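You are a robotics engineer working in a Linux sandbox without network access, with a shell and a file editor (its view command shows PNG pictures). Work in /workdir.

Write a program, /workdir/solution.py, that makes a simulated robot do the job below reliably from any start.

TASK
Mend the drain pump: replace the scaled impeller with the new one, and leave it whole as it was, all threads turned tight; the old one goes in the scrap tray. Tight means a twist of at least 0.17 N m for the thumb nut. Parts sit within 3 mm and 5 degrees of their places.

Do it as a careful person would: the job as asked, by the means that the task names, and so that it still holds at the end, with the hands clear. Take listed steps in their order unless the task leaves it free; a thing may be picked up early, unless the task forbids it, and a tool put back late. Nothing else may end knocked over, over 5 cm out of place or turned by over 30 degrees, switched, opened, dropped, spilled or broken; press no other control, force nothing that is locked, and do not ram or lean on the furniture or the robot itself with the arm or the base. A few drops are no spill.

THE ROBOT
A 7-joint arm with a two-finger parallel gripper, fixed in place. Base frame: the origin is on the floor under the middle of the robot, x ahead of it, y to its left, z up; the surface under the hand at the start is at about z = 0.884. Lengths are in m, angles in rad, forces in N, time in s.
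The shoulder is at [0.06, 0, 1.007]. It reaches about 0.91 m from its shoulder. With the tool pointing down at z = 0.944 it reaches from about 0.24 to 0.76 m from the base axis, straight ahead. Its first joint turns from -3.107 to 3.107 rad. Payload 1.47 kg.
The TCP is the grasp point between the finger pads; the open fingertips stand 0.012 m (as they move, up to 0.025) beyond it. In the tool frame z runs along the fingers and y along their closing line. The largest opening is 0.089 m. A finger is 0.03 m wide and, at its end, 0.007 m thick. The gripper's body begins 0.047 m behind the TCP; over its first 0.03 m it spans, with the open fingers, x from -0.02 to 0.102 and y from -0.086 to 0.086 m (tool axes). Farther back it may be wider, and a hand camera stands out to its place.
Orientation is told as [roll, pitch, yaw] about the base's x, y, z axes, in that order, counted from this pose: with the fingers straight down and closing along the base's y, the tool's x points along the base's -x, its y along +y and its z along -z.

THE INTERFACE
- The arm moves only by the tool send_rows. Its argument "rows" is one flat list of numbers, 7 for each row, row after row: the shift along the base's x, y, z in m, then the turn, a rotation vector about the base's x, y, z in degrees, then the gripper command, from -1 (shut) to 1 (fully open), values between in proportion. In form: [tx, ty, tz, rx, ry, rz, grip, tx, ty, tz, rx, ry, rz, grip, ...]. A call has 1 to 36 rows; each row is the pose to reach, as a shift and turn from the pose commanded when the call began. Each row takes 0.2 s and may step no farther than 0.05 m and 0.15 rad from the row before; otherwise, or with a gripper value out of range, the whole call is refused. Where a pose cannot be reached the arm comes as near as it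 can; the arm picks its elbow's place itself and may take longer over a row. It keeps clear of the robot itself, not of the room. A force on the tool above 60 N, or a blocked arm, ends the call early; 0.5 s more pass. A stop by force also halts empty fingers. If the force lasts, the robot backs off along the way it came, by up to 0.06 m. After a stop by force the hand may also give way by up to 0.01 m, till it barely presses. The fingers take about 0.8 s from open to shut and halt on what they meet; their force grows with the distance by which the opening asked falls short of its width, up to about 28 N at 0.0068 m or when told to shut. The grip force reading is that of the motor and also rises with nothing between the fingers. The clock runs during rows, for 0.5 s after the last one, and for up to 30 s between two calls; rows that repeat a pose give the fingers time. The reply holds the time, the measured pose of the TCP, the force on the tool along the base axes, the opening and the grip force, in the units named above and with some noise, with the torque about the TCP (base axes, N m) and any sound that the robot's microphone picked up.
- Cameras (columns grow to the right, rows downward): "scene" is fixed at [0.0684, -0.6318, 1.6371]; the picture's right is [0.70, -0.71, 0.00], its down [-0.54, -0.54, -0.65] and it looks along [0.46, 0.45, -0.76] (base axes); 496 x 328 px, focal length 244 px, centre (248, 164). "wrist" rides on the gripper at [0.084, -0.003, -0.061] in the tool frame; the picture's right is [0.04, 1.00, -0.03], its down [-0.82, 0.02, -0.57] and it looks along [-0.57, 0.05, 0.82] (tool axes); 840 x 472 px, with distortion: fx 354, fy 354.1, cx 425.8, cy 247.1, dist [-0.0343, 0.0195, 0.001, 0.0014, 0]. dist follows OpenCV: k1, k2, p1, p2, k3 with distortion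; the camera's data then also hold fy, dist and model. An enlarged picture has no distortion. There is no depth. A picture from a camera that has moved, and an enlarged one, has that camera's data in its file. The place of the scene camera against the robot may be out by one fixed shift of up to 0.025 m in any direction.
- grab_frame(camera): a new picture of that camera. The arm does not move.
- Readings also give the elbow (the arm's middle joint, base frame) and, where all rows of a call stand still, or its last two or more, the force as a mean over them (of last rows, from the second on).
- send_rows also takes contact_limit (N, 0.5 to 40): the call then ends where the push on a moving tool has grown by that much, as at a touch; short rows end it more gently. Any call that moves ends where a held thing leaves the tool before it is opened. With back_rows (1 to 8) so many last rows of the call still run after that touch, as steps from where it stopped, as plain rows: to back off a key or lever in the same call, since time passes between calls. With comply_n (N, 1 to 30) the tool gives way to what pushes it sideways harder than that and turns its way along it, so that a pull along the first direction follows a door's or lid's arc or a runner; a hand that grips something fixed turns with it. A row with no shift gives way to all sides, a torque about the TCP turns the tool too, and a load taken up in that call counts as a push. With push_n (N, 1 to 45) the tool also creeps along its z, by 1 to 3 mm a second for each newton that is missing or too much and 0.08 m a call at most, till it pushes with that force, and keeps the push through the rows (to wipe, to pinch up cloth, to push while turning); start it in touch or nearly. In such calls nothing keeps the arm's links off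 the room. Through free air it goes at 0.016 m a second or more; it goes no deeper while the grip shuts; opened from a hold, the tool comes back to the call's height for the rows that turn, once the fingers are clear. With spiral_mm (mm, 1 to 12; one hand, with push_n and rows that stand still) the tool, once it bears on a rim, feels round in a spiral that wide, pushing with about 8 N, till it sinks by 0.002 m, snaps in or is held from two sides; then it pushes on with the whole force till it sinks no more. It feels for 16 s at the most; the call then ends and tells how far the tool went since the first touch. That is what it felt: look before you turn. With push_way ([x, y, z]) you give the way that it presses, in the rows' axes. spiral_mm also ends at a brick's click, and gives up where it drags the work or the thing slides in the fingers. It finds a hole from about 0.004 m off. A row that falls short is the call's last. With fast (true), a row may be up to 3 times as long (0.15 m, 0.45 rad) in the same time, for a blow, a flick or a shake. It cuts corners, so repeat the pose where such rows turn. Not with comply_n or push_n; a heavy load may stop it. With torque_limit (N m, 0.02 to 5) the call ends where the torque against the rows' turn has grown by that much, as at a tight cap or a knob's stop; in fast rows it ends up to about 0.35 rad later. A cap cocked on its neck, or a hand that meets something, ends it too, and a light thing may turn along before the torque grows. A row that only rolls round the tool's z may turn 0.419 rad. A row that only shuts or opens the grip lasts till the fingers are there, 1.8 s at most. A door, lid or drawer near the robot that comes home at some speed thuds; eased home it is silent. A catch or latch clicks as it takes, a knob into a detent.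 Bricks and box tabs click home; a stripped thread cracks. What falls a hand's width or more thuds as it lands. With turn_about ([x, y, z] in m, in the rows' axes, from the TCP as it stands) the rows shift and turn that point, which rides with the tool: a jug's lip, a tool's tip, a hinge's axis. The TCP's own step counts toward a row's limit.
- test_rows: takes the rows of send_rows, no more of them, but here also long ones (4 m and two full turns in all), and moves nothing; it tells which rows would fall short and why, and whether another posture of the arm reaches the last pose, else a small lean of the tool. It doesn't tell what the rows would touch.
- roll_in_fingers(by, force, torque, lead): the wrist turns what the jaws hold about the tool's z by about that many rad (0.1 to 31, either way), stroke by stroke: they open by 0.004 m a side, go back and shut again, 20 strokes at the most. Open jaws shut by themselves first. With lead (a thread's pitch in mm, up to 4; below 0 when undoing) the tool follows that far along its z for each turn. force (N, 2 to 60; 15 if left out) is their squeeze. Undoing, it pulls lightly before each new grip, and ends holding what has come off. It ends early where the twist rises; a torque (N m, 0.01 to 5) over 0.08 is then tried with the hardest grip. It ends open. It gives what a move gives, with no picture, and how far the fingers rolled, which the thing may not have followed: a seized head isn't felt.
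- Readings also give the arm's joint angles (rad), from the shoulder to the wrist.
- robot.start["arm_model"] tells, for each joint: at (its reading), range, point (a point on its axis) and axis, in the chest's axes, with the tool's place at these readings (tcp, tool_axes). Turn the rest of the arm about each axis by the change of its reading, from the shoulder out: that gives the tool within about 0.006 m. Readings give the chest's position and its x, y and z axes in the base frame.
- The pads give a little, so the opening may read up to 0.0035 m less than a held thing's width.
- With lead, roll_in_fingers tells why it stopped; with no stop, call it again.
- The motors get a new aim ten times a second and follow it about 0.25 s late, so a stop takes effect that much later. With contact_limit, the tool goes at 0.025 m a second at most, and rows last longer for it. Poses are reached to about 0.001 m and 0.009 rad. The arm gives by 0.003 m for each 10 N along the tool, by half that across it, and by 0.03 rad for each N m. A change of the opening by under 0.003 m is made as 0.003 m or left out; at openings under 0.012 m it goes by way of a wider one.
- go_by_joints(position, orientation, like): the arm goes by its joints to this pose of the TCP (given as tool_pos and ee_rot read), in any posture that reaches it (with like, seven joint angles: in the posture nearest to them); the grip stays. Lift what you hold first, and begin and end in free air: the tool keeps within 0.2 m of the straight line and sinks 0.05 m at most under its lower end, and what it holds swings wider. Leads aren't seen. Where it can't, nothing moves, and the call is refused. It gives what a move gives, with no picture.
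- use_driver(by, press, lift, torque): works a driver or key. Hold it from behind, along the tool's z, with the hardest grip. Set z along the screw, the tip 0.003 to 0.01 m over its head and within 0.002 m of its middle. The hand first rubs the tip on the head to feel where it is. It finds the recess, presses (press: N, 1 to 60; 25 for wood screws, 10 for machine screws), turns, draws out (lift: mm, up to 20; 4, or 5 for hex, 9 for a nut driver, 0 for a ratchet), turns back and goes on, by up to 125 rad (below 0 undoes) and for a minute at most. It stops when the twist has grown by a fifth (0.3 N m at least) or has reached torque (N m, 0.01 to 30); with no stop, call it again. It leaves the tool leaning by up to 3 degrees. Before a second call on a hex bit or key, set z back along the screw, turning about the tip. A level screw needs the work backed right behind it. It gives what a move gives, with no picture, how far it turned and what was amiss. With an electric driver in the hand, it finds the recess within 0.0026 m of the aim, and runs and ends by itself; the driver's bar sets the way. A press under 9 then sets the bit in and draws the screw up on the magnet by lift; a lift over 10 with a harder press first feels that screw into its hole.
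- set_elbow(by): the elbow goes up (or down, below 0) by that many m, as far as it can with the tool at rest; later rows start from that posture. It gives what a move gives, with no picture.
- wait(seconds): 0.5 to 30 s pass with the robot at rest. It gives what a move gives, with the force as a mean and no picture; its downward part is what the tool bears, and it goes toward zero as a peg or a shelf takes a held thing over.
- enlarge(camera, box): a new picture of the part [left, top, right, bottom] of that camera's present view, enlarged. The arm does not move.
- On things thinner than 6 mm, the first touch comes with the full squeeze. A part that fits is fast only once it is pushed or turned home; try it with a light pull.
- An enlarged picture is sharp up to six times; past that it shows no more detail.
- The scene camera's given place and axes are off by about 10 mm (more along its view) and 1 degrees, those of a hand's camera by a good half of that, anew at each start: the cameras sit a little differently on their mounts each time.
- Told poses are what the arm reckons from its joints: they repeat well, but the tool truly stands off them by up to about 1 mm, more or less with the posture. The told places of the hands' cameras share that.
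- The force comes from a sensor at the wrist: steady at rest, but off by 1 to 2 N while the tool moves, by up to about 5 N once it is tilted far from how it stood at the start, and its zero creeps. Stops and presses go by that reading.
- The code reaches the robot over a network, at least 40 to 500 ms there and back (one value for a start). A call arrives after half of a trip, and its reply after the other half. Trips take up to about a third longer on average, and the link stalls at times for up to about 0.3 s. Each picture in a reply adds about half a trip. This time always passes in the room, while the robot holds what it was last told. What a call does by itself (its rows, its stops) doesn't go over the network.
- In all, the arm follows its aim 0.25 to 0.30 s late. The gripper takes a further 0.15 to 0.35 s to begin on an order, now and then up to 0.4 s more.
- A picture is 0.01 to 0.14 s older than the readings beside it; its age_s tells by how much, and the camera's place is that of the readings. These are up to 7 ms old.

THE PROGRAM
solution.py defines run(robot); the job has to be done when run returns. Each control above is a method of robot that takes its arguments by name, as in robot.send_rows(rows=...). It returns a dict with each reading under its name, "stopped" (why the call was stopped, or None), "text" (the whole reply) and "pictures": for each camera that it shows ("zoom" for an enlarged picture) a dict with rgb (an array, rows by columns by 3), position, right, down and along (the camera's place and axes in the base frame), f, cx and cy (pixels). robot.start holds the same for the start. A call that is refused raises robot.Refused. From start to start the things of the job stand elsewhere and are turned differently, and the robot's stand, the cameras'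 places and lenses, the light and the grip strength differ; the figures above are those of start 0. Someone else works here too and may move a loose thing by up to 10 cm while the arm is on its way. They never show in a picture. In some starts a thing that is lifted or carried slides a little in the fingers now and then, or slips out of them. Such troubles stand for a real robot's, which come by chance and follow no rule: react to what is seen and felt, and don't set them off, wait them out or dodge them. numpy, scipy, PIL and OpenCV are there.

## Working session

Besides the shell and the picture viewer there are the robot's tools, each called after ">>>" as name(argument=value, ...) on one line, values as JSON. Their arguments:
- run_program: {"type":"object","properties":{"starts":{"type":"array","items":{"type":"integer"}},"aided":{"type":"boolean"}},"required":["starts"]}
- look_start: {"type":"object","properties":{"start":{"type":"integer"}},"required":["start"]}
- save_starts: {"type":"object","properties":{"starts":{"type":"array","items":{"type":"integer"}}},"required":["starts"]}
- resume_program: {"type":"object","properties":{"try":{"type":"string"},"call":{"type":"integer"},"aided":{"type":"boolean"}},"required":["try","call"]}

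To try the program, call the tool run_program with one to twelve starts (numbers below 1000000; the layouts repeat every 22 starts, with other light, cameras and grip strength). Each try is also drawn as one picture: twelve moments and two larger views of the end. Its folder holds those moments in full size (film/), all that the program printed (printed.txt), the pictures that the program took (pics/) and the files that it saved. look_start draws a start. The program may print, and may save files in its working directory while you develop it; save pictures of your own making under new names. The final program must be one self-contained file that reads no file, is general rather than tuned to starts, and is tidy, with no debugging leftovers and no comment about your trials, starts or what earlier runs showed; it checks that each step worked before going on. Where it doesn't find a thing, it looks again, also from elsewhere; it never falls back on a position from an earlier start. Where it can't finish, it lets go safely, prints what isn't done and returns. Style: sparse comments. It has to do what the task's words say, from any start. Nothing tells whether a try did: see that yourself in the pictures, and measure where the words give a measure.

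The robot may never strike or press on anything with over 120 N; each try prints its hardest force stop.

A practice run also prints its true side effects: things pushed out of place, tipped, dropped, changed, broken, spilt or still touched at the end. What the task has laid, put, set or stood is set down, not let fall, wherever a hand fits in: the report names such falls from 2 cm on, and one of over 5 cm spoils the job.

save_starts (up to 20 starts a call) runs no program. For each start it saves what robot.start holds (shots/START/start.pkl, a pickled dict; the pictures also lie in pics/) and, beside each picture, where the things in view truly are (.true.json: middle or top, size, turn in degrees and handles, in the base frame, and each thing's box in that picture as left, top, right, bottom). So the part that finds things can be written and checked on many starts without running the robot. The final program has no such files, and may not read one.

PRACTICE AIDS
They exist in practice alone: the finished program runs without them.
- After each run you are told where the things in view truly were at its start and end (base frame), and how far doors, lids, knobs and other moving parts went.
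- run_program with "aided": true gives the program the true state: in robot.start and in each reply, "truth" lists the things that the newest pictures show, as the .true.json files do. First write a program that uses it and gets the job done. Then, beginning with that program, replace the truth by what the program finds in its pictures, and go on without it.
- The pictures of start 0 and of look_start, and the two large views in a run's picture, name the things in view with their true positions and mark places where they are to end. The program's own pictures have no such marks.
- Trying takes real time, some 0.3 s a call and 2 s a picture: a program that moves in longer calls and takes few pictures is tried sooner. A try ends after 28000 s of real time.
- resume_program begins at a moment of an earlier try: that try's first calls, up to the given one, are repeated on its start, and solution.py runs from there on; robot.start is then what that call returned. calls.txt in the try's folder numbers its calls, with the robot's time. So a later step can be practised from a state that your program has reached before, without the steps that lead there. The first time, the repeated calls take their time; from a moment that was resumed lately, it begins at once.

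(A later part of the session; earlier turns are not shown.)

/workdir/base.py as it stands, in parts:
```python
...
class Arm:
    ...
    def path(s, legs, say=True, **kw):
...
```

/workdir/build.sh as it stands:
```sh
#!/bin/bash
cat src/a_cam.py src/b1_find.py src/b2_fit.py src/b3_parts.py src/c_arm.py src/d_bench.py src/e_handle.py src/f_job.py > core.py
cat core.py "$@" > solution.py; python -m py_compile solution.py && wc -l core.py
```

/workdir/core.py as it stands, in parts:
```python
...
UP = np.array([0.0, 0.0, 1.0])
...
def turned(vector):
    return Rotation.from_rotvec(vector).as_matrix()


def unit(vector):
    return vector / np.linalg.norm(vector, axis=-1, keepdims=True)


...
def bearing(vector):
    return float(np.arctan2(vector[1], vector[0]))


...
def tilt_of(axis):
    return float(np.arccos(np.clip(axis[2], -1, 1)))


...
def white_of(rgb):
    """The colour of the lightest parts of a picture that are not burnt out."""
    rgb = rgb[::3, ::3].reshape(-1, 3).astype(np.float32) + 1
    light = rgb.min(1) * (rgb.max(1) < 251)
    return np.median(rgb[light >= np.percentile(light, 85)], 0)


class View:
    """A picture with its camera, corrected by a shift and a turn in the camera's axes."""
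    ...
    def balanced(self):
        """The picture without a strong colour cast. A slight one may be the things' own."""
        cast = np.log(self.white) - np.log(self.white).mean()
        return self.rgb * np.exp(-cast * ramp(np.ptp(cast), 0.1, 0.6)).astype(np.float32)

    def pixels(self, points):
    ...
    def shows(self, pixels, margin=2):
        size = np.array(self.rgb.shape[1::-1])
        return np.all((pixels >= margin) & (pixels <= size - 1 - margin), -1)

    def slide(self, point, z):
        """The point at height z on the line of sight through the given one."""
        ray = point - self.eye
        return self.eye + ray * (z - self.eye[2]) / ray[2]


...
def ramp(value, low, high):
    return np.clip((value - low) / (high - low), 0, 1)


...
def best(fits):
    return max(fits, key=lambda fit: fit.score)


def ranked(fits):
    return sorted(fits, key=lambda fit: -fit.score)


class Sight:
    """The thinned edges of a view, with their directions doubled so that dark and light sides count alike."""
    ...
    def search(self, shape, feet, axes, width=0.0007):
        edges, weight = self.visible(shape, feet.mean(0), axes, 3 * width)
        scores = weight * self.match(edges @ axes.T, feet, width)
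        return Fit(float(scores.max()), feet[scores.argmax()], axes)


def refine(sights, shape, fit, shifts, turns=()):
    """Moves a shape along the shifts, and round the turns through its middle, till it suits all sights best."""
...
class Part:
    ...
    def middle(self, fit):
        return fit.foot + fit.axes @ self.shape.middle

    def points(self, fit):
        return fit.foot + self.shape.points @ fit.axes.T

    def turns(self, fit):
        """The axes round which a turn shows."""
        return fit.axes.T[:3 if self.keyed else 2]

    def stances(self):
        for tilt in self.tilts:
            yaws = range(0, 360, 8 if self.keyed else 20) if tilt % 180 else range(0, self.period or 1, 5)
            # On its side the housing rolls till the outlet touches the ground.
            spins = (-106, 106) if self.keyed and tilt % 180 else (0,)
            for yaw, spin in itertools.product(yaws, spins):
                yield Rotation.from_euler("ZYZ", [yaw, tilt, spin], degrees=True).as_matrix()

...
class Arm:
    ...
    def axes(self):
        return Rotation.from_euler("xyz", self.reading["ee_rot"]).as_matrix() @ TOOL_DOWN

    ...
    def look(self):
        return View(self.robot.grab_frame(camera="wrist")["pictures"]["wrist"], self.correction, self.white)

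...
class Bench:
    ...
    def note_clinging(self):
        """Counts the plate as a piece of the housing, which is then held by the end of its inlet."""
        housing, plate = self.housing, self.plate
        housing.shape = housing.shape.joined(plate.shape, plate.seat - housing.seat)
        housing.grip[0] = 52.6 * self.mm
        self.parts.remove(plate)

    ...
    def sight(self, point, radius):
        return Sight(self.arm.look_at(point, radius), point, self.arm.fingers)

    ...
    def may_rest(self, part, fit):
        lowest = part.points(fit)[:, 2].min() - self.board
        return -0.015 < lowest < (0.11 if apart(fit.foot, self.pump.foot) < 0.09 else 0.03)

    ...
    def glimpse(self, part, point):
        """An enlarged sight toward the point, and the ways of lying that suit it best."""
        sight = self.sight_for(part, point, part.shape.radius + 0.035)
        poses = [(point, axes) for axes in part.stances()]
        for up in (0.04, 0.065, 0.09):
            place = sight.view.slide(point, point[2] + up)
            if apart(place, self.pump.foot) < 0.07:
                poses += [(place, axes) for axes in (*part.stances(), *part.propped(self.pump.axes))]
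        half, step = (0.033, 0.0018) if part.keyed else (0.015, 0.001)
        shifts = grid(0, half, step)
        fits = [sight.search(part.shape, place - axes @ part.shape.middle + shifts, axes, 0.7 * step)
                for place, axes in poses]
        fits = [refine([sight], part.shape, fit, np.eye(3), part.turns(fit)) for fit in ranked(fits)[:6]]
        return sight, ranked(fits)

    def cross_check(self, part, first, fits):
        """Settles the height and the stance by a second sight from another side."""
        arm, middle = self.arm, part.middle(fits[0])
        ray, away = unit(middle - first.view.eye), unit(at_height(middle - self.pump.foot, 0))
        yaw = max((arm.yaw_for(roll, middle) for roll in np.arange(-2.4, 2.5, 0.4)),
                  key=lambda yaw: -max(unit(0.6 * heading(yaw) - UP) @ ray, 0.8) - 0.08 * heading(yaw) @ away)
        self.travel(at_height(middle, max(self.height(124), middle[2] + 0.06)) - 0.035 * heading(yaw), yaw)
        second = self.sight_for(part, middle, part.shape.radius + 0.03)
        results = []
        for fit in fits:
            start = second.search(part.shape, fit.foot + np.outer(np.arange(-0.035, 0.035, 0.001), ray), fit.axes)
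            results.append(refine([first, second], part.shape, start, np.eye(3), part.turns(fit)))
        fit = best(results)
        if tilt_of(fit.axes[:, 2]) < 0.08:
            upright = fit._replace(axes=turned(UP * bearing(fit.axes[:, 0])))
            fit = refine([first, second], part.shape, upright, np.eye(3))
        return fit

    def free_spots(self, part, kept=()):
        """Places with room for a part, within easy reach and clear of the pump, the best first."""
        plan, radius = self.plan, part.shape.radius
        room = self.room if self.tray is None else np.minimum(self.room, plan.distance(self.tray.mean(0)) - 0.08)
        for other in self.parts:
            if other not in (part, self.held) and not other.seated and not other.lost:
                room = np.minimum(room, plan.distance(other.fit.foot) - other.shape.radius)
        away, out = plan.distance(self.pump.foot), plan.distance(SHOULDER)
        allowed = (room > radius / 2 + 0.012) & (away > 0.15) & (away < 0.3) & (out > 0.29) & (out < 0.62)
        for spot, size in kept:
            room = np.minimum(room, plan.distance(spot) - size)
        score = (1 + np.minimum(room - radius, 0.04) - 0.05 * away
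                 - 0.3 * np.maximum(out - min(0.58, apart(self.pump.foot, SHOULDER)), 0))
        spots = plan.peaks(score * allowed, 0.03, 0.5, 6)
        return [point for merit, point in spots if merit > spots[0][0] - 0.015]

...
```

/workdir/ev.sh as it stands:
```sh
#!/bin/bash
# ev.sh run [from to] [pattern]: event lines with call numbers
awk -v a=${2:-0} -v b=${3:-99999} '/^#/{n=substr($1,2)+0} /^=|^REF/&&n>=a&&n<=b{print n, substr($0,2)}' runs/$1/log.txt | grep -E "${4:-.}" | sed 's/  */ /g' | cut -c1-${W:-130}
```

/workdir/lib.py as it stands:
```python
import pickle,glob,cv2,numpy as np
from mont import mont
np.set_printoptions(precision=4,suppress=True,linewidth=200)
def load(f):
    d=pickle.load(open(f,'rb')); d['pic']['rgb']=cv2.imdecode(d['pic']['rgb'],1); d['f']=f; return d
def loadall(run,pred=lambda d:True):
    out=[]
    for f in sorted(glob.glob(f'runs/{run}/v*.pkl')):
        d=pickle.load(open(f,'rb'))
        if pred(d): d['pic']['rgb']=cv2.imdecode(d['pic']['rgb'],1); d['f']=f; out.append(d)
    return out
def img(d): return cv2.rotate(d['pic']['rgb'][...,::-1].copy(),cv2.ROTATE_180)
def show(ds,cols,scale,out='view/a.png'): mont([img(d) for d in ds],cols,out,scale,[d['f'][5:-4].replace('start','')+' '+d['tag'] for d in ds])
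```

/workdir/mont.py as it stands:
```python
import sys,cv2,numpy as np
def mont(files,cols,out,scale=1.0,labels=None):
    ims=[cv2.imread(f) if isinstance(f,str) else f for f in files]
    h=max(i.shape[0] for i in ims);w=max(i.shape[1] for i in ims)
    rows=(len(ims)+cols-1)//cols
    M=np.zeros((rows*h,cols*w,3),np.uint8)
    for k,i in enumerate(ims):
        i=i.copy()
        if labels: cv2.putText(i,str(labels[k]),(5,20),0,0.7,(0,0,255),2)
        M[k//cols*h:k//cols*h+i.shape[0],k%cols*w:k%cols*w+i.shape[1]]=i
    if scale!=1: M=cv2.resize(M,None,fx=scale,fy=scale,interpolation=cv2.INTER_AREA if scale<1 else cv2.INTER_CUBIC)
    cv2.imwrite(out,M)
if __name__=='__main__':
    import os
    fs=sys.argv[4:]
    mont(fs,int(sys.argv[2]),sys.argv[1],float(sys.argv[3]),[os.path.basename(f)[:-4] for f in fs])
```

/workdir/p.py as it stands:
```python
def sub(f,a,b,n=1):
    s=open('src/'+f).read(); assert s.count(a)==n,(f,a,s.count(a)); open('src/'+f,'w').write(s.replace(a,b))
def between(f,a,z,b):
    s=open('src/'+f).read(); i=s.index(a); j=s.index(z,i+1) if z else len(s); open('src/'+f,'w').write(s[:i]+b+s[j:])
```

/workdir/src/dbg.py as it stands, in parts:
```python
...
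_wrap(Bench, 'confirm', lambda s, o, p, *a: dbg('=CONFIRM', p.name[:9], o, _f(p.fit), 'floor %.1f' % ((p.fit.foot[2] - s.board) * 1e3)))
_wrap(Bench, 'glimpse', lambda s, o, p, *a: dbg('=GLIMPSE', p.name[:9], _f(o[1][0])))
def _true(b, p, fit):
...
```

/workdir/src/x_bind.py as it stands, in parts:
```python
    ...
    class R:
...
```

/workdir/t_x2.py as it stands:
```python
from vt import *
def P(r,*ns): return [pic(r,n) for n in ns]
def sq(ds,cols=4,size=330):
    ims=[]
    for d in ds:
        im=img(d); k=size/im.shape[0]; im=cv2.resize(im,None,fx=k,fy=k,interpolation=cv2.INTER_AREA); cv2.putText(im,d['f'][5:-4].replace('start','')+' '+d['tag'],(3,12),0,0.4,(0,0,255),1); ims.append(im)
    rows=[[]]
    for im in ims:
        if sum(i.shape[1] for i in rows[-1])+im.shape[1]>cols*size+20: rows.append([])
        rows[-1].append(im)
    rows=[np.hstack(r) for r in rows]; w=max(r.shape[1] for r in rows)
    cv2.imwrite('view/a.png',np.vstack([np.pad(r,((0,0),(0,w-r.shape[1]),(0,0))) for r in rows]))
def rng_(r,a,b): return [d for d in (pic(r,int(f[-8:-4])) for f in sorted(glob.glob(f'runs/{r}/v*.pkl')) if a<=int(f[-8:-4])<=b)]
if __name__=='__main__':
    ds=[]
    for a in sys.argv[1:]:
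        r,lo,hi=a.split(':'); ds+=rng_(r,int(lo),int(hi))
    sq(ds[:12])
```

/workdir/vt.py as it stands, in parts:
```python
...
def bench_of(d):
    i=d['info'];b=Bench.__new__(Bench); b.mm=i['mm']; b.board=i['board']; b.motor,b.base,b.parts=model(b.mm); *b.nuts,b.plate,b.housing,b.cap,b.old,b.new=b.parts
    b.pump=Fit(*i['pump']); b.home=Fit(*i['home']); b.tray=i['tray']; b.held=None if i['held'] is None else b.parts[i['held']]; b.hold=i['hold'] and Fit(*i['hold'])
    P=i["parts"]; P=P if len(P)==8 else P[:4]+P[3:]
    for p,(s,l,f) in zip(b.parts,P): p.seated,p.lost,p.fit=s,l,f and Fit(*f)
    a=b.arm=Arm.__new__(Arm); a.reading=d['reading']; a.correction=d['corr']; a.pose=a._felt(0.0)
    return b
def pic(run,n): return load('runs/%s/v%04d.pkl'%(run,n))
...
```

View /workdir/view/a.png

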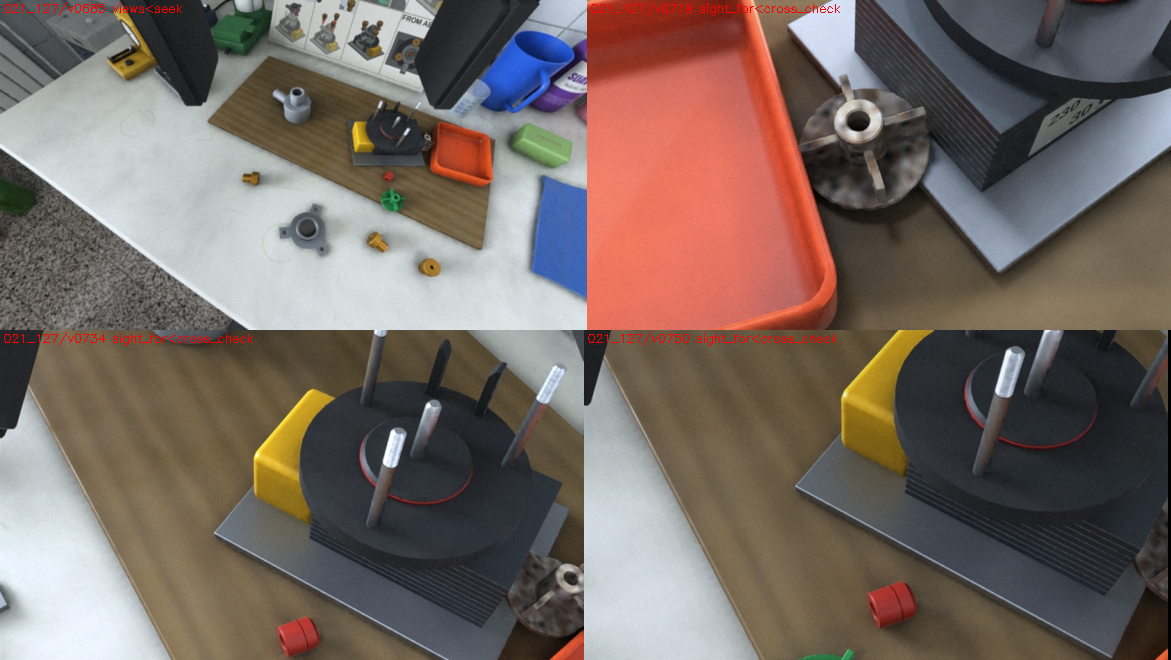

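```bash
cd /workdir && cat src/b2_fit.py; sed -n 1,75p src/b1_find.py
```

```text
def grid(middle, half, step):
    ticks = np.arange(-int(half / step), int(half / step) + 1) * step
    return middle + np.array([(x, y, 0.0) for x in ticks for y in ticks])


def circle(middle, radius, axis, spacing):
    u = unit(np.cross(axis, [0.3, 0.9, 0.1]))
    angle = np.linspace(0, 2 * np.pi, max(9, int(2 * np.pi * radius / spacing)))[:, None]
    return middle + radius * (np.cos(angle) * u + np.sin(angle) * np.cross(axis, u))


def line(a, b, spacing):
    return np.linspace(a, b, 2 + int(np.linalg.norm(b - a) / spacing))


class Shape:
    """Solid rods (end, end, radius) about a foot, with rings and lines on faces that look up (1) or down (-1)."""

    def __init__(self, scale, rods, rings=(), lines=()):
        self.rods = [(np.array(a) * scale, np.array(b) * scale, radius * scale) for a, b, radius in rods]
        self.rings = [(np.array(middle) * scale, radius * scale, facing) for middle, radius, facing in rings]
        self.lines = [(np.array(a) * scale, np.array(b) * scale, facing) for a, b, facing in lines]
        self.points = np.concatenate(self.creases(0.004))
        self.radius = np.linalg.norm(self.points[:, :2], axis=1).max()
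        self.middle = UP * self.points[:, 2].max() / 2

    def joined(self, other, foot):
        return Shape(1, self.rods + [(a + foot, b + foot, radius) for a, b, radius in other.rods],
                     self.rings + [(middle + foot, *rest) for middle, *rest in other.rings],
                     self.lines + [(a + foot, b + foot, facing) for a, b, facing in other.lines])

    def creases(self, spacing, eye=None):
        def shown(point, facing):
            return eye is None or facing * (eye - point)[2] > 0

        return ([line(a, b, spacing) for a, b, facing in self.lines if shown(a, facing)]
                + [circle(middle, radius, UP, spacing) for middle, radius, facing in self.rings if shown(middle, facing)]
                + [circle(end, radius, unit(b - a), spacing) for a, b, radius in self.rods for end in (a, b)])

    def contains(self, points):
        inside = np.zeros(points.shape[:-1], bool)
        for a, b, radius in self.rods:
            length = np.linalg.norm(b - a)
            along = (points - a) @ (b - a) / length
            across = np.sum((points - a) ** 2, -1) - along ** 2
            inside |= (along > 0) & (along < length - 0.0002) & (across < (radius - 0.0001) ** 2)
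        return inside

    def outline(self, eye, spacing):
        """The short edges that are seen from the eye, as pairs of ends."""
        curves = self.creases(spacing, eye)
        for a, b, radius in self.rods:
            side = radius * unit(np.cross(b - a, eye - a))
            curves += [line(a + side, b + side, spacing), line(a - side, b - side, spacing)]
        edges = np.concatenate([np.stack([curve[:-1], curve[1:]], 1) for curve in curves])
        ray = unit(eye - edges[:, 0])[:, None] * np.geomspace(0.0007, 0.07, 20)[:, None]
        return edges[~self.contains(edges[:, :1] + ray).any(1)]


Fit = namedtuple("Fit", "score foot axes")


def best(fits):
    return max(fits, key=lambda fit: fit.score)


def ranked(fits):
    return sorted(fits, key=lambda fit: -fit.score)


class Sight:
    """The thinned edges of a view, with their directions doubled so that dark and light sides count alike."""

    def __init__(self, view, middle, covers=()):
        self.view, self.blurred = view, {}
        self.pixel = max((middle - view.eye) @ view.axes[:, 2], 0.05) / view.focal[0]
        sigma = max(0.8, 0.00018 / self.pixel)
        shade = cv2.GaussianBlur(np.log(view.rgb.astype(np.float32) + 20), (0, 0), sigma)
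        dy, dx = np.gradient(shade, axis=(0, 1))
        way = np.stack([(dx * dx - dy * dy).mean(-1), 2 * (dx * dy).mean(-1)], -1) * 2 * np.pi * sigma ** 2
        power = np.linalg.norm(way, axis=-1).astype(np.float32)
        angle = np.arctan2(way[..., 1], way[..., 0]).astype(np.float32) / 2
        rows, columns = np.indices(power.shape, np.float32)
        ridge = np.all([power >= cv2.remap(power, columns + k * np.cos(angle), rows + k * np.sin(angle),
                                           cv2.INTER_LINEAR) for k in (-1, 1)], 0)
        self.way = (way * (ridge * power / (power ** 2 + 0.09 ** 4))[..., None]).astype(np.float32)
        self.hidden = np.zeros(power.shape, np.uint8)
        for points in covers:
            self.cover(points)

    def cover(self, points):
        cv2.fillConvexPoly(self.hidden, cv2.convexHull(self.view.pixels(points).astype(np.int32)), 1)

    def sift(self, tint, known):
        """Drops the edges that lie away from this colour, and those of the known (shape, fit) pairs."""
        size = 2 * int(0.0009 / self.pixel) + 1
        kept = cv2.dilate((tint(self.view.balanced()) > 0.5).astype(np.uint8), np.ones((size, size)))
        for shape, fit in known:
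            edges = fit.foot + shape.outline(fit.axes.T @ (self.view.eye - fit.foot), 0.002) @ fit.axes.T
            cv2.polylines(kept, self.view.pixels(edges).round().astype(np.int32), False, 0, size)
        self.way *= kept[..., None]
        return self

    def field(self, width):
        if width not in self.blurred:
            sigma = max(0.8, width / self.pixel)
            way = cv2.GaussianBlur(self.way, (0, 0), sigma) * np.float32(sigma * 2.5)
            self.blurred[width] = way / (1 + np.sum(way ** 2, -1, keepdims=True) ** 2 / 3) ** 0.25
        return self.blurred[width]

    def visible(self, shape, foot, axes, spacing):
        """The shape's edges in sight, and a weight that falls where little of it is left to see."""
        edges = shape.outline(axes.T @ (self.view.eye - foot), spacing)
        pixels = self.view.pixels(foot + edges.mean(1) @ axes.T)
        shown = self.view.shows(pixels)
        shown[shown] = self.hidden[tuple(pixels[shown].astype(int).T[::-1])] == 0
        return (edges[shown], min(1.0, shown.mean() / 0.3)) if shown.any() else (edges, 0.0)

    def match(self, edges, feet, width):
        """What share of the edges is found, for each of these places."""
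        span = np.diff(self.view.pixels(feet.mean(0) + edges), axis=1)[:, 0]
        length = np.linalg.norm(span, axis=1) + 1e-9
        way = np.stack([span[:, 1] ** 2 - span[:, 0] ** 2, -2 * span[:, 0] * span[:, 1]], -1) / length[:, None]
        pixels = self.view.pixels(feet[:, None] + edges.mean(1)).astype(np.float32)
        found = cv2.remap(self.field(width), pixels[..., 0], pixels[..., 1], cv2.INTER_LINEAR)
        return np.einsum("fek,ek->f", found, way) / length.sum()

    def search(self, shape, feet, axes, width=0.0007):
        edges, weight = self.visible(shape, feet.mean(0), axes, 3 * width)
        scores = weight * self.match(edges @ axes.T, feet, width)
        return Fit(float(scores.max()), feet[scores.argmax()], axes)


def refine(sights, shape, fit, shifts, turns=()):
    """Moves a shape along the shifts, and round the turns through its middle, till it suits all sights best."""
    shifts, turns = np.reshape(shifts, (-1, 3)), np.reshape(turns, (-1, 3))
    count = len(shifts) + len(turns)

    def moved(x):
        axes = turned(x[len(shifts):] @ turns / shape.radius) @ fit.axes
        foot = fit.foot + x[:len(shifts)] @ shifts + (fit.axes - axes) @ shape.middle
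        return Fit(np.mean([weight * sight.match(edges @ axes.T, foot[None], width)[0]
                            for sight, (edges, weight) in zip(sights, outlines)]), foot, axes)

    for width in (0.0007, 0.0003):
        outlines = [sight.visible(shape, fit.foot, fit.axes, 0.0012) for sight in sights]
        options = dict(initial_simplex=np.eye(count + 1, count, -1) * width, xatol=2e-5, fatol=1e-3)
        fit = moved(minimize(lambda x: -moved(x).score, np.zeros(count), method="Nelder-Mead", options=options).x)
    return fit


# The pump at its usual size: heights are over the board that it stands on.
STUD_CIRCLE = 0.0369
NUT_TOP = 0.1096
BORE_SINK = 0.0005  # the dark of a nut's bore begins this far under its face
TRAY_HEIGHT = 0.025
BENCH = 0.889  # about where to look for the board


def brass(rgb):
    r, g, b = np.moveaxis(rgb + 4, -1, 0)
    return ramp(1 - b / r + 0.3 * ramp(r, 210, 245), 0.25, 0.42) * ramp(g / r, 0.4, 0.5) * ramp(g / r, 1.35, 1.2)


def golden(rgb):
    r, g, b = np.moveaxis(rgb + 4, -1, 0)
    return ramp(b / g, 0.55, 0.4) * ramp(g / r, 0.42, 0.52) * ramp(g / r, 1.3, 1.15)


def wood(rgb):
    r, g, b = np.moveaxis(rgb + 4, -1, 0)
    return (ramp(b / r, 0.88, 0.8) * ramp(b / r, 0.22, 0.32) * ramp(g / r, 0.5, 0.58) * ramp(g / r, 1.02, 0.95)
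            * ramp(r, 25, 40) * ramp(r, 230, 200) * ramp(b / g, 1.12, 1.02))


def green(rgb):
    r, g, b = np.moveaxis(rgb + 6, -1, 0)
    return ramp(g / r, 1.2, 1.45) * ramp(g / b, 0.98, 1.1)


def red(rgb):
    r, g, b = np.moveaxis(rgb + 6, -1, 0)
    return ramp(g / r, 0.6, 0.52) * ramp(b / r, 0.62, 0.5)


def speckled(rgb):
    shade = np.log(rgb.mean(-1) + 20)
    contrast = np.sqrt(cv2.GaussianBlur((shade - cv2.medianBlur(shade, 5)) ** 2, (0, 0), 1.5))
    r, g, b = np.moveaxis(rgb + 4, -1, 0)
    return ramp(contrast, 0.03, 0.1) * ramp(b / r, 0.98, 0.88) * ramp(b / g, 0.45, 0.6)


def dark_grey(rgb):
    rgb = (rgb + 4) / np.percentile(rgb, 85, axis=(0, 1))
    r, g, b = np.moveaxis(rgb, -1, 0)
    return ramp(b / r, 0.8, 0.9) * ramp(b / r, 1.7, 1.5) * ramp(g, 0.15, 0.25) * ramp(g, 0.85, 0.7)


def drab(rgb):
    return ramp((rgb.min(-1) + 10) / (rgb.max(-1) + 10), 0.5, 0.62)


def free_room(plan):
    """How far each place lies from the nearest edge of anything."""
    shade = cv2.GaussianBlur(np.log(plan.rgb + 15), (0, 0), 0.0025 / plan.cell)
    shade = 2 * shade - shade.mean(-1, keepdims=True)
    slope = np.sqrt(sum(np.gradient(shade, axis=axis) ** 2 for axis in (0, 1)).mean(-1)) / plan.cell
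    edges = ndimage.binary_opening(slope > 22, np.ones((2, 2)))
    return ndimage.distance_transform_edt(plan.seen & ~edges) * plan.cell


def change(plan, earlier):
    """How surely each place differs from an earlier plan of the same square."""
    ratio = cv2.GaussianBlur(np.log((plan.rgb + 15) / (earlier.rgb + 15)), (0, 0), 0.7)
    return np.where(earlier.seen, ramp(np.abs(ratio - np.median(ratio, (0, 1))).max(-1), 0.1, 0.22), 1)


def find_tray(view, board):
    """The corners of the red tray near this point of the board, at half its height, or None."""
    plan = Plan(view, board + UP * TRAY_HEIGHT / 2, 0.42, 0.003)
    patches = ndimage.binary_opening(red(plan.rgb) * plan.seen > 0.5, np.ones((3, 3)))
    outlines = cv2.findContours(patches.astype(np.uint8), cv2.RETR_EXTERNAL, cv2.CHAIN_APPROX_SIMPLE)[0]
    for outline in sorted(outlines, key=cv2.contourArea, reverse=True):
        box = cv2.minAreaRect(outline)
```

```bash
cd /workdir && cat t_gl.py; ./ev.sh 021_start127 17 36 "GLIMPSE|CROSS"; echo; ./ev.sh 021_start132 0 2000 "DROP|TROUBLE|CROSS|STEP|PRINT|CRASH|RISEN|UNWIND|INSERTED|PUMP" | awk '/scrap/{p=1} p' | head -60
```

```text
# offline: run the glimpse on stored enlargements; compare with the truth
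from vt import *
import pickle,glob,sys
def centre_point(v,z):
    c=(np.array(v.rgb.shape[1::-1])-1)/2
    ray=v.axes@np.array([*(c-v.centre)/v.focal,1]); return v.eye+ray*(z-v.eye[2])/ray[2]
def test(r,lo,hi,most=12):
    ims=[]
    for d in loadall(r,lambda d:d['tag']=='glimpse<seek'):
        n=int(d['f'][-8:-4])
        if not lo<=n<=hi or len(ims)>=most: continue
        b=bench_of(d); p=[p for p in b.parts if p.lost][0]; v=View(d['pic'],d['corr'],np.ones(3))
        pt=centre_point(v,b.board+p.shape.middle[2]-0.004)
        b.sight=lambda point,radius: Sight(v,point,b.arm.fingers)
        t0=time.time(); s,f=b.glimpse(p,pt); m=p.middle(f[0]); ray=unit(m-v.eye)
        T=[t for t in d['truth'] or [] if t['name']==p.name and all(np.linalg.norm(t['centre']-o.middle(b.pose(o)))>0.006 for o in b.parts if o.name==p.name and o is not p)]
        e=[(int(1e3*np.linalg.norm(np.cross(t['centre']-m,ray))),t['tilt']) for t in T]
        print(n,p.name[:8],'%.2f t%d z%d'%(f[0].score,np.degrees(tilt_of(f[0].axes[:,2])),1e3*(m[2]-b.board)),e,'%.0fs'%(time.time()-t0),end=' | ')
        im=v.rgb[...,::-1].copy(); im[np.linalg.norm(s.way,axis=-1)>0.3]=(0,255,0)
        ims.append(cv2.resize(cv2.rotate(draw(v,p.shape,f[0].foot,f[0].axes,im),cv2.ROTATE_180),(330,330),interpolation=cv2.INTER_AREA))
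    print(); return ims
if __name__=='__main__':
    ims=[]
    for a in sys.argv[1:]:
        r,lo,hi=a.split(':'); ims+=test(r,int(lo),int(hi))
    mont(ims[:12],4,'view/a.png',1)
24 GLIMPSE new impel 0.74 [438.4 -251.5 889.3] y-160.4 t177.7
26 CROSS new impel 0.57 [440.3 -252.5 887.0] y40.6 t176.7 at [-117 -61 -6] true d[0 1 14] t0
29 GLIMPSE new impel 0.70 [441.8 -250.1 883.7] y-0.0 t0.4
31 CROSS new impel 0.55 [441.3 -251.4 885.7] y5.8 t177.2 at [-117 -60 -7] true d[0 0 16] t0
34 GLIMPSE new impel 0.73 [441.3 -252.5 885.1] y-0.0 t0.8
36 CROSS new impel 0.74 [440.8 -251.8 883.6] y-0.0 t0.0 at [-118 -60 9] true d[0 0 -1] t0

377 STEP scrap scaled impeller
383 PUMP True 0.59 [0.3 0.3 0.0] y0.5 t0.0
389 PUMP True 0.65 [0.6 0.2 0.0] y0.5 t0.0
401 STEP clear_motor 
404 DROP (moved) new impeller
404 STEP refit new impeller
412 CROSS new impel 0.46 [531.6 -336.5 895.9] y176.8 t178.0 at [38 123 -6] true d[0 0 15] t0
417 CROSS new impel 0.71 [531.8 -336.4 893.7] y-0.0 t0.0 at [38 123 9] true d[0 -1 -1] t0
429 PUMP True 0.65 [0.6 0.5 0.0] y0.4 t0.0
435 PUMP True 0.67 [0.5 0.5 0.0] y0.5 t0.0
449 INSERTED new impel [ 0. -0.8 -0. ]
453 PUMP True 0.67 [0.4 0.7 0.0] y0.5 t0.0
453 DROP (moved) shaft cap
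453 STEP refit shaft cap
462 CROSS shaft cap 0.72 [249.8 -343.6 883.6] y0.0 t0.0 at [-181 -52 -2] true d[0 0 0] t0
465 TROUBLE the shaft cap is not where it was
473 CROSS shaft cap 0.74 [293.0 -314.5 883.5] y0.0 t0.0 at [-164 -3 -2] true d[0 -1 0] t0
480 DROP shaft cap at [-163 -3 16]
481 TROUBLE the shaft cap has left the fingers
489 CROSS shaft cap 0.62 [293.0 -314.7 883.2] y0.0 t0.0 at [-164 -3 -3] true d[0 0 1] t0
501 PUMP True 0.71 [0.6 0.7 0.0] y0.5 t0.0
512 INSERTED shaft cap [ 0.6 -0.1 0.5]
532 PUMP True 0.67 [0.6 0.2 0.0] y0.5 t0.0
532 DROP (moved) pump housing
532 STEP refit pump housing
541 CROSS pump hous 0.36 [374.5 -135.4 885.2] y-23.8 t0.0 at [-208 189 20] true d[-16 6 -1] t0
550 DROP pump housing at [-206 188 159]
551 TROUBLE the hand was stopped on its way (the held thing left the tool)
559 CROSS pump hous 0.33 [382.1 -146.9 884.0] y84.4 t0.0 at [-195 184 19] true d[-15 8 0] t0
571 PUMP True 0.67 [0.3 0.1 0.0] y0.5 t0.0
576 INSERTED pump hous [ 0.3 -0.1 -0.1]
580 PUMP True 0.52 [0.5 -0.3 0.0] y0.5 t0.0
580 STEP refit clamp plate
581 STEP _screw thumb nut
597 PUMP True 0.59 [-0.0 -0.8 0.0] y0.7 t0.0
601 INSERTED thumb nut [0.1 0.1 3.4]
603 DROP (moved) thumb nut
603 STEP _screw thumb nut
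612 CROSS thumb nut 0.68 [147.7 -420.8 890.8] y0.1 t75.8 at [-208 -164 0] true d[0 0 0] t76
642 PUMP True 0.44 [0.6 -0.4 0.0] y0.4 t0.0
646 INSERTED thumb nut [-0.3 -0.4 3.1]
648 DROP (moved) thumb nut
648 STEP _screw thumb nut
656 CROSS thumb nut 0.66 [286.5 -466.7 891.0] y-0.0 t0.0 at [-78 -127 10] true d[-1 0 2] t0
668 PUMP True 0.51 [0.1 -0.9 0.0] y0.5 t0.0
673 INSERTED thumb nut [-0. -0.1 2.9]
675 PRINT The pump is mended.
```

```bash
cd /workdir && ./ev.sh 021_start132 0 377 "DROP|TROUBLE|CROSS|STEP|PRINT|CRASH|RISEN|UNWIND|HOLD|CONFIRM" | awk '/clamp plate/{p=1} p' | head -30; ./ev.sh 021_start132 532 580 "GLIMPSE|HOLD|CONFIRM"; python t_x2.py 021_start132:541:541 021_start132:557:559 021_start132:571:571 021_start132:580:580 021_start127:26:26 && echo ok; cat vt.py
```

```text
295 STEP remove clamp plate
306 RISEN True 8.6
307 TROUBLE the clamp plate clings to the housing
309 STEP remove pump housing
318 DROP pump housing at [0 0 132]
319 TROUBLE the pump housing has left the fingers
331 CROSS pump hous 0.25 [685.7 -489.9 930.9] y142.2 t93.3 at [252 66 35] true d[-256 112 38] t0
333 CROSS pump hous 0.21 [415.2 -361.9 1016.2] y-64.3 t36.3 at [-21 31 146] true d[-16 -27 -73] t0
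341 CROSS pump hous 0.20 [349.3 -666.8 930.0] y58.8 t89.0 at [122 -245 37] true d[38 281 37] t0
343 CROSS pump hous 0.34 [427.4 -411.8 938.9] y-37.1 t0.0 at [0 1 74] true d[-15 11 -1] t0
351 HOLD pump hous 0.52 [0.4 -0.2 52.5] y-59.8 t179.7
358 CONFIRM pump hous True 0.49 [376.1 -136.3 884.6] y-23.9 t0.0 floor -8.7
358 STEP remove shaft cap
369 HOLD shaft cap 0.60 [-0.3 0.1 2.6] y-59.7 t179.7
377 CONFIRM shaft cap True 0.84 [249.5 -344.0 885.0] y141.7 t0.0 floor -8.4
377 STEP scrap scaled impeller
539 GLIMPSE pump hous 0.56 [373.6 -135.8 887.4] y-23.9 t0.4
544 CONFIRM pump hous True 0.52 [376.0 -136.8 885.2] y-24.0 t0.0 floor -8.2
550 HOLD pump hous 0.54 [-0.5 -0.5 52.7] y-59.4 t179.7
557 GLIMPSE pump hous 0.49 [380.1 -146.2 887.0] y-154.5 t1.3
562 CONFIRM pump hous True 0.41 [382.2 -148.1 884.0] y85.5 t0.0 floor -9.4
568 HOLD pump hous 0.51 [-0.0 -1.3 52.4] y-61.1 t179.7
571 HOLD pump hous 0.50 [0.0 -0.4 52.2] y-61.0 t179.6
ok
from core import *
from lib import *
import sys,time
def draw(v,sh,foot,axes,im=None,col=(255,0,255)):
    im=v.rgb[...,::-1].copy() if im is None else im
    e=foot+sh.outline(axes.T@(v.eye-foot),0.0012)@axes.T
    for p in v.pixels(e.mean(1)): cv2.circle(im,tuple(int(x) for x in np.round(p*16)),20,col,-1,cv2.LINE_AA,4)
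    return im
def outline_mask(im,m):
    cv2.drawContours(im,cv2.findContours(m,cv2.RETR_LIST,cv2.CHAIN_APPROX_NONE)[0],-1,(255,255,0),1); return im
def fingers_(tip,axes,o):
    return [tip+np.array([(x,side*(o/2+y*(0.007+0.3*h)),-h-1.57*o*o) for x in (-.015,.015) for y in (0,1) for h in (0,0.06)])@axes.T for side in (-1,1)]
def bench_of(d):
    i=d['info'];b=Bench.__new__(Bench); b.mm=i['mm']; b.board=i['board']; b.motor,b.base,b.parts=model(b.mm); *b.nuts,b.plate,b.housing,b.cap,b.old,b.new=b.parts
    b.pump=Fit(*i['pump']); b.home=Fit(*i['home']); b.tray=i['tray']; b.held=None if i['held'] is None else b.parts[i['held']]; b.hold=i['hold'] and Fit(*i['hold'])
    P=i["parts"]; P=P if len(P)==8 else P[:4]+P[3:]
    for p,(s,l,f) in zip(b.parts,P): p.seated,p.lost,p.fit=s,l,f and Fit(*f)
    a=b.arm=Arm.__new__(Arm); a.reading=d['reading']; a.correction=d['corr']; a.pose=a._felt(0.0)
    return b
def pic(run,n): return load('runs/%s/v%04d.pkl'%(run,n))
def sight_of(d,p): return Sight(View(d['pic'],d['corr']),p,bench_of(d).arm.fingers)
```

View /workdir/view/a.png

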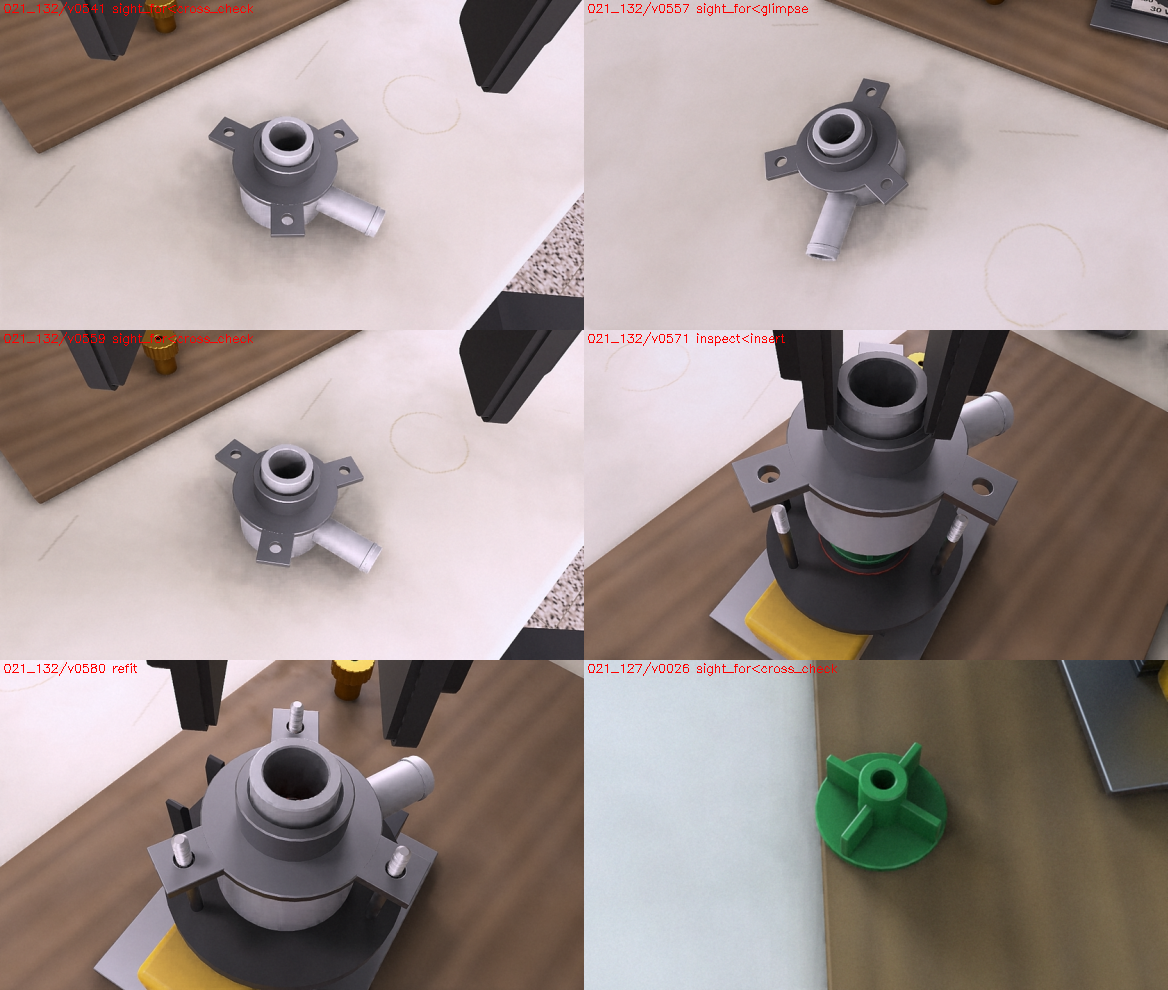

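```bash
cd /workdir && nproc && cp -r src src_021 && cat lib.py | head -30; for r in 015 016 017 019 020 021; do echo -n "$r: "; cat runs/${r}_*/log.txt 2>/dev/null | grep -c "=CROSS.*true"; done; grep -h "enlarge" runs/0{19,20}_*/log.txt | awk '{print $3}' | sort | uniq -c; sed -n 60,152p src/a_cam.py
```

```text
2
import pickle,glob,cv2,numpy as np
from mont import mont
np.set_printoptions(precision=4,suppress=True,linewidth=200)
def load(f):
    d=pickle.load(open(f,'rb')); d['pic']['rgb']=cv2.imdecode(d['pic']['rgb'],1); d['f']=f; return d
def loadall(run,pred=lambda d:True):
    out=[]
    for f in sorted(glob.glob(f'runs/{run}/v*.pkl')):
        d=pickle.load(open(f,'rb'))
        if pred(d): d['pic']['rgb']=cv2.imdecode(d['pic']['rgb'],1); d['f']=f; out.append(d)
    return out
def img(d): return cv2.rotate(d['pic']['rgb'][...,::-1].copy(),cv2.ROTATE_180)
def show(ds,cols,scale,out='view/a.png'): mont([img(d) for d in ds],cols,out,scale,[d['f'][5:-4].replace('start','')+' '+d['tag'] for d in ds])
015: 0
016: 200
017: 0
019: 0
020: 0
021: 122
    return tilt_of(axis) * heading(bearing(axis) + np.pi / 2)[:2]


def white_of(rgb):
    """The colour of the lightest parts of a picture that are not burnt out."""
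    rgb = rgb[::3, ::3].reshape(-1, 3).astype(np.float32) + 1
    light = rgb.min(1) * (rgb.max(1) < 251)
    return np.median(rgb[light >= np.percentile(light, 85)], 0)


class View:
    """A picture with its camera, corrected by a shift and a turn in the camera's axes."""

    def __init__(self, picture, correction=np.zeros(6), white=None):
        self.picture = picture
        self.rgb = np.asarray(picture["rgb"])
        self.white = white_of(self.rgb) if white is None else white
        axes = np.array([picture["right"], picture["down"], picture["along"]], float).T
        axes = Rotation.from_matrix(axes).as_matrix()
        self.eye = np.array(picture["position"], float) + axes @ correction[:3]
        self.axes = axes @ turned(correction[3:])
        self.focal = np.array([picture["f"], picture.get("fy", picture["f"])], float)
        self.centre = np.array([picture["cx"], picture["cy"]], float) - 0.5
        self.dist = np.array(picture.get("dist", np.zeros(5)), float)

    def balanced(self):
        """The picture without a strong colour cast. A slight one may be the things' own."""
        cast = np.log(self.white) - np.log(self.white).mean()
        return self.rgb * np.exp(-cast * ramp(np.ptp(cast), 0.1, 0.6)).astype(np.float32)

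    def pixels(self, points):
        local = (np.asarray(points) - self.eye) @ self.axes
        depth = np.maximum(local[..., 2], 1e-6)
        x, y = np.clip(local[..., 0] / depth, -9, 9), np.clip(local[..., 1] / depth, -9, 9)
        if self.dist.any():
            k1, k2, p1, p2, k3 = self.dist
            r2 = np.minimum(x * x + y * y, 3.5)
            gain = 1 + r2 * (k1 + r2 * (k2 + r2 * k3))
            x, y = (x * gain + 2 * p1 * x * y + p2 * (r2 + 2 * x * x),
                    y * gain + 2 * p2 * x * y + p1 * (r2 + 2 * y * y))
        return np.stack([x, y], -1) * self.focal + self.centre

    def shows(self, pixels, margin=2):
        size = np.array(self.rgb.shape[1::-1])
        return np.all((pixels >= margin) & (pixels <= size - 1 - margin), -1)

    def slide(self, point, z):
        """The point at height z on the line of sight through the given one."""
        ray = point - self.eye
        return self.eye + ray * (z - self.eye[2]) / ray[2]


class Plan:
    """What a view shows of a level square, redrawn as seen from straight above."""

    def __init__(self, view, middle, half, cell):
        self.view, self.cell = view, cell
        n = int(round(half / cell))
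        self.corner = np.array(middle, float) - [n * cell, n * cell, 0]
        x, y = np.meshgrid(*[np.arange(2 * n + 1) * cell] * 2)
        self.points = self.corner + np.stack([x, y, 0 * x], -1)
        pixels = view.pixels(self.points).astype(np.float32)
        self.seen = view.shows(pixels)
        rgb = view.balanced()
        blur = 0.4 * cell * view.focal[0] / np.linalg.norm(view.eye - middle)
        if blur > 0.5:
            rgb = cv2.GaussianBlur(rgb, (0, 0), blur)
        self.rgb = cv2.remap(rgb, pixels[..., 0], pixels[..., 1], cv2.INTER_LINEAR,
                             borderMode=cv2.BORDER_REPLICATE)

    def point(self, column, row):
        return self.corner + np.array([column, row, 0]) * self.cell

    def distance(self, point):
        return np.linalg.norm((self.points - point)[..., :2], axis=-1)

    def ring_mean(self, image, inner, outer):
        n = int(outer / self.cell) + 1
        radius = np.hypot(*np.mgrid[-n:n + 1, -n:n + 1])
        kernel = np.clip(outer / self.cell + 0.5 - radius, 0, 1)
        if inner > 0:
            kernel *= np.clip(radius - inner / self.cell + 0.5, 0, 1)
        return cv2.filter2D(image.astype(np.float32), -1, (kernel / kernel.sum()).astype(np.float32))

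    def peaks(self, score, spacing, least, most=12):
        size = 2 * int(spacing / self.cell) + 1
        rows, columns = np.nonzero((score >= ndimage.maximum_filter(score, size)) & (score > least) & self.seen)
        order = np.argsort(-score[rows, columns])[:most]
        return [(float(score[rows[i], columns[i]]), self.point(columns[i], rows[i])) for i in order]


def ramp(value, low, high):
    return np.clip((value - low) / (high - low), 0, 1)grep: runs/019_*/log.txt: No such file or directory
grep: runs/020_*/log.txt: No such file or directory
```

```bash
cd /workdir && ./build.sh && cp core.py core_old.py && cat > t_pair.py <<'EOF'
# offline: glimpse + cross_check on stored pairs; compare with the truth.  usage: t_pair.py module out [stride offset]
import sys,importlib,pickle,glob,time,re,os
os.environ['OMP_NUM_THREADS']='1'; os.environ['OPENBLAS_NUM_THREADS']='1'
C=importlib.import_module(sys.argv[1]); sys.modules['core']=C
from vt import *
cv2.setNumThreads(1)
def ray_of(v):
    c=(np.array(v.rgb.shape[1::-1])-1)/2
    return unit(v.axes@np.array([*(c-v.centre)/v.focal,1]))
def pairs():
    if os.path.exists('pairs.pkl'): return pickle.load(open('pairs.pkl','rb'))
    out=[]
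    for f in sorted(glob.glob('runs/021_*/log.txt')+glob.glob('runs/016_*/log.txt')):
        run=f.split('/')[1]; gl=[]; k=0
        for l in open(f):
            if l[0]=='#':
                n=int(l.split()[0][1:])
                if 'grab_frame' in l: gl=[]; k=0
            elif l.startswith('=GLIMPSE'): gl.append((-float(l[19:].split()[0]),n))
            elif l.startswith('=CROSS') and k<len(gl):
                out.append((run,sorted(gl)[k][1],n,l[7:16])); k+=1
    pickle.dump(out,open('pairs.pkl','wb')); return out
def one(run,g,c,name):
    d1,d2=pic(run,g),pic(run,c); b=bench_of(d1)
    white=white_of(pic(run,2)['pic']['rgb']) if os.path.exists('runs/%s/v0002.pkl'%run) else np.ones(3)
    if len(d1['info']['parts'])==7: b.note_clinging()
    p=[p for p in b.parts if p.lost and p.name[:9]==name][0]
    v1,v2=View(d1['pic'],d1['corr'],white),View(d2['pic'],d2['corr'],white)
    pt=v1.slide(v1.eye+ray_of(v1),b.board+p.shape.middle[2]-0.004)
    b.sight=lambda point,radius: Sight(v1,point,b.arm.fingers)
    t0=time.time(); s,f=b.glimpse(p,pt)
    b.arm=bench_of(d2).arm; b.travel=lambda *a,**k:None; b.sight=lambda point,radius: Sight(v2,point,b.arm.fingers)
    fit=b.cross_check(p,s,f); m=p.middle(fit)
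    T=[t for t in (d2['truth'] or [])+(d1['truth'] or []) if t['name']==p.name]
    inside=lambda v,x: np.all(abs(v.pixels(np.array(x))/v.rgb.shape[1::-1]-0.5)<0.25)
    T=[t for t in T if inside(v1,t['centre']) and inside(v2,t['centre'])]
    err=min([(np.linalg.norm(t['centre']-m)-(0.017 if p is b.housing else 0),abs(t['tilt']-np.degrees(tilt_of(fit.axes[:,2]))),t['tilt']) for t in T],default=None)
    return dict(run=run,g=g,c=c,name=name,keyed=p.keyed,gs=f[0].score,score=fit.score,rest=b.may_rest(p,fit),err=err,t=time.time()-t0,fit=tuple(fit),at=1e3*b.pump.axes.T@(m-b.pump.foot))
if __name__=='__main__':
    P=pairs(); st,off=(int(x) for x in sys.argv[3:5]); R=[]
    for a in P[off::st]:
        try: R.append(one(*a))
        except Exception as e: print(a,repr(e))
    pickle.dump(R,open(sys.argv[2],'wb')); print(len(P),len(R),sum(r['t'] for r in R))
EOF
(python t_pair.py core_old r_old.pkl 1 0 > r_old.txt 2>&1 &) ; sleep 5; cat r_old.txt
```

```text
1742 core.py
```

```bash
cd /workdir && cat p.py && python - <<'EOF'
from p import *
sub('src/b2_fit.py','''        """Drops the edges that lie away from this colour, and those of the known (shape, fit) pairs."""
        size = 2 * int(0.0009 / self.pixel) + 1
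        kept = cv2.dilate((tint(self.view.balanced()) > 0.5).astype(np.uint8), np.ones((size, size)))
''','''        """Drops fine stripes, the edges that lie away from this colour, and those of the known (shape, fit) pairs."""
        size, sigma = 2 * int(0.0009 / self.pixel) + 1, 0.002 / self.pixel
        self.tinted = (tint(self.view.balanced()) > 0.5).astype(np.uint8)
        kept = cv2.dilate(self.tinted, np.ones((size, size)))
        kept[np.linalg.norm(cv2.GaussianBlur(self.way, (0, 0), sigma), axis=-1) * sigma > 1] = 0
''')
sub('src/b2_fit.py','''        self.view, self.blurred = view, {}
''','''        self.view, self.blurred, self.tinted = view, {}, None
''')
sub('src/b2_fit.py','''    def field(self, width):
''','''    def tinted_share(self, points):
        pixels = self.view.pixels(0.7 * points + 0.3 * points.mean(0))
        return self.tinted[tuple(pixels[self.view.shows(pixels)].astype(int).T[::-1])].sum() / len(points)

    def field(self, width):
''')
sub('src/b3_parts.py','''    def stances(self):
''','''    def distinct(self, fits):
        """The best fit of each way of lying, the best first."""
        kept, axis = [], 0 if self.keyed else 2
        for fit in ranked(fits):
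            if all(fit.axes[:, axis] @ other.axes[:, axis] < 0.7 for other in kept):
                kept.append(fit)
        return kept

    def stances(self):
''')
sub('src/d_bench.py','''        fits = [refine([sight], part.shape, fit, np.eye(3), part.turns(fit)) for fit in ranked(fits)[:6]]
        return sight, ranked(fits)
''','''        fits = ranked(fits)[:4] + part.distinct(fits)[1:4]
        return sight, ranked(refine([sight], part.shape, fit, np.eye(3), part.turns(fit)) for fit in fits)
''')
between('src/d_bench.py','''        results = []
        for fit in fits:
''','''    def free_spots''','''        aside = unit(np.cross(ray, middle - second.view.eye))
        across = np.outer(np.arange(-3, 4) / 1000, aside)
        shifts = np.concatenate([across + ray * farther for farther in np.arange(-0.035, 0.035, 0.001)])
        results = []
        for fit in fits:
            fit = second.search(part.shape, fit.foot + shifts, fit.axes)
            fit = refine([second], part.shape, fit, [ray, aside], part.turns(fit))
            if tilt_of(fit.axes[:, 2]) < 0.08:
                upright = fit._replace(axes=turned(UP * bearing(fit.axes[:, 0])))
                fit = refine([second], part.shape, upright, [ray, aside])
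            check = first.search(part.shape, fit.foot + across, fit.axes)
            check = refine([first], part.shape, check, [aside, np.cross(ray, aside)])
            tinted = ramp(max(sight.tinted_share(part.points(fit)) for sight in (first, second)), 0.2, 0.5)
            results.append(fit._replace(score=tinted * (fit.score + check.score) / 2))
        return best(results)

''')
EOF
./build.sh; grep -n "def free_spots" -B3 -A2 core.py; timeout 560 python t_pair.py core r_new.pkl 3 0; cat r_old.txt
```

```text
def sub(f,a,b,n=1):
    s=open('src/'+f).read(); assert s.count(a)==n,(f,a,s.count(a)); open('src/'+f,'w').write(s.replace(a,b))
def between(f,a,z,b):
    s=open('src/'+f).read(); i=s.index(a); j=s.index(z,i+1) if z else len(s); open('src/'+f,'w').write(s[:i]+b+s[j:])
1742 core.py
1064-            fit = refine([first, second], part.shape, upright, np.eye(3))
1065-        return fit
1066-
1067:    def free_spots(self, part, kept=()):
1068-        """Places with room for a part, within easy reach and clear of the pump, the best first."""
1069-        plan, radius = self.plan, part.shape.radius
325 109 378.52093267440796Traceback (most recent call last):
  File "<stdin>", line 2, in <module>
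  File "/workdir/p.py", line 2, in sub
    s=open('src/'+f).read(); assert s.count(a)==n,(f,a,s.count(a)); open('src/'+f,'w').write(s.replace(a,b))
      ~~~~^^^^^^^^^^
FileNotFoundError: [Errno 2] No such file or directory: 'src/src/b2_fit.py'
```

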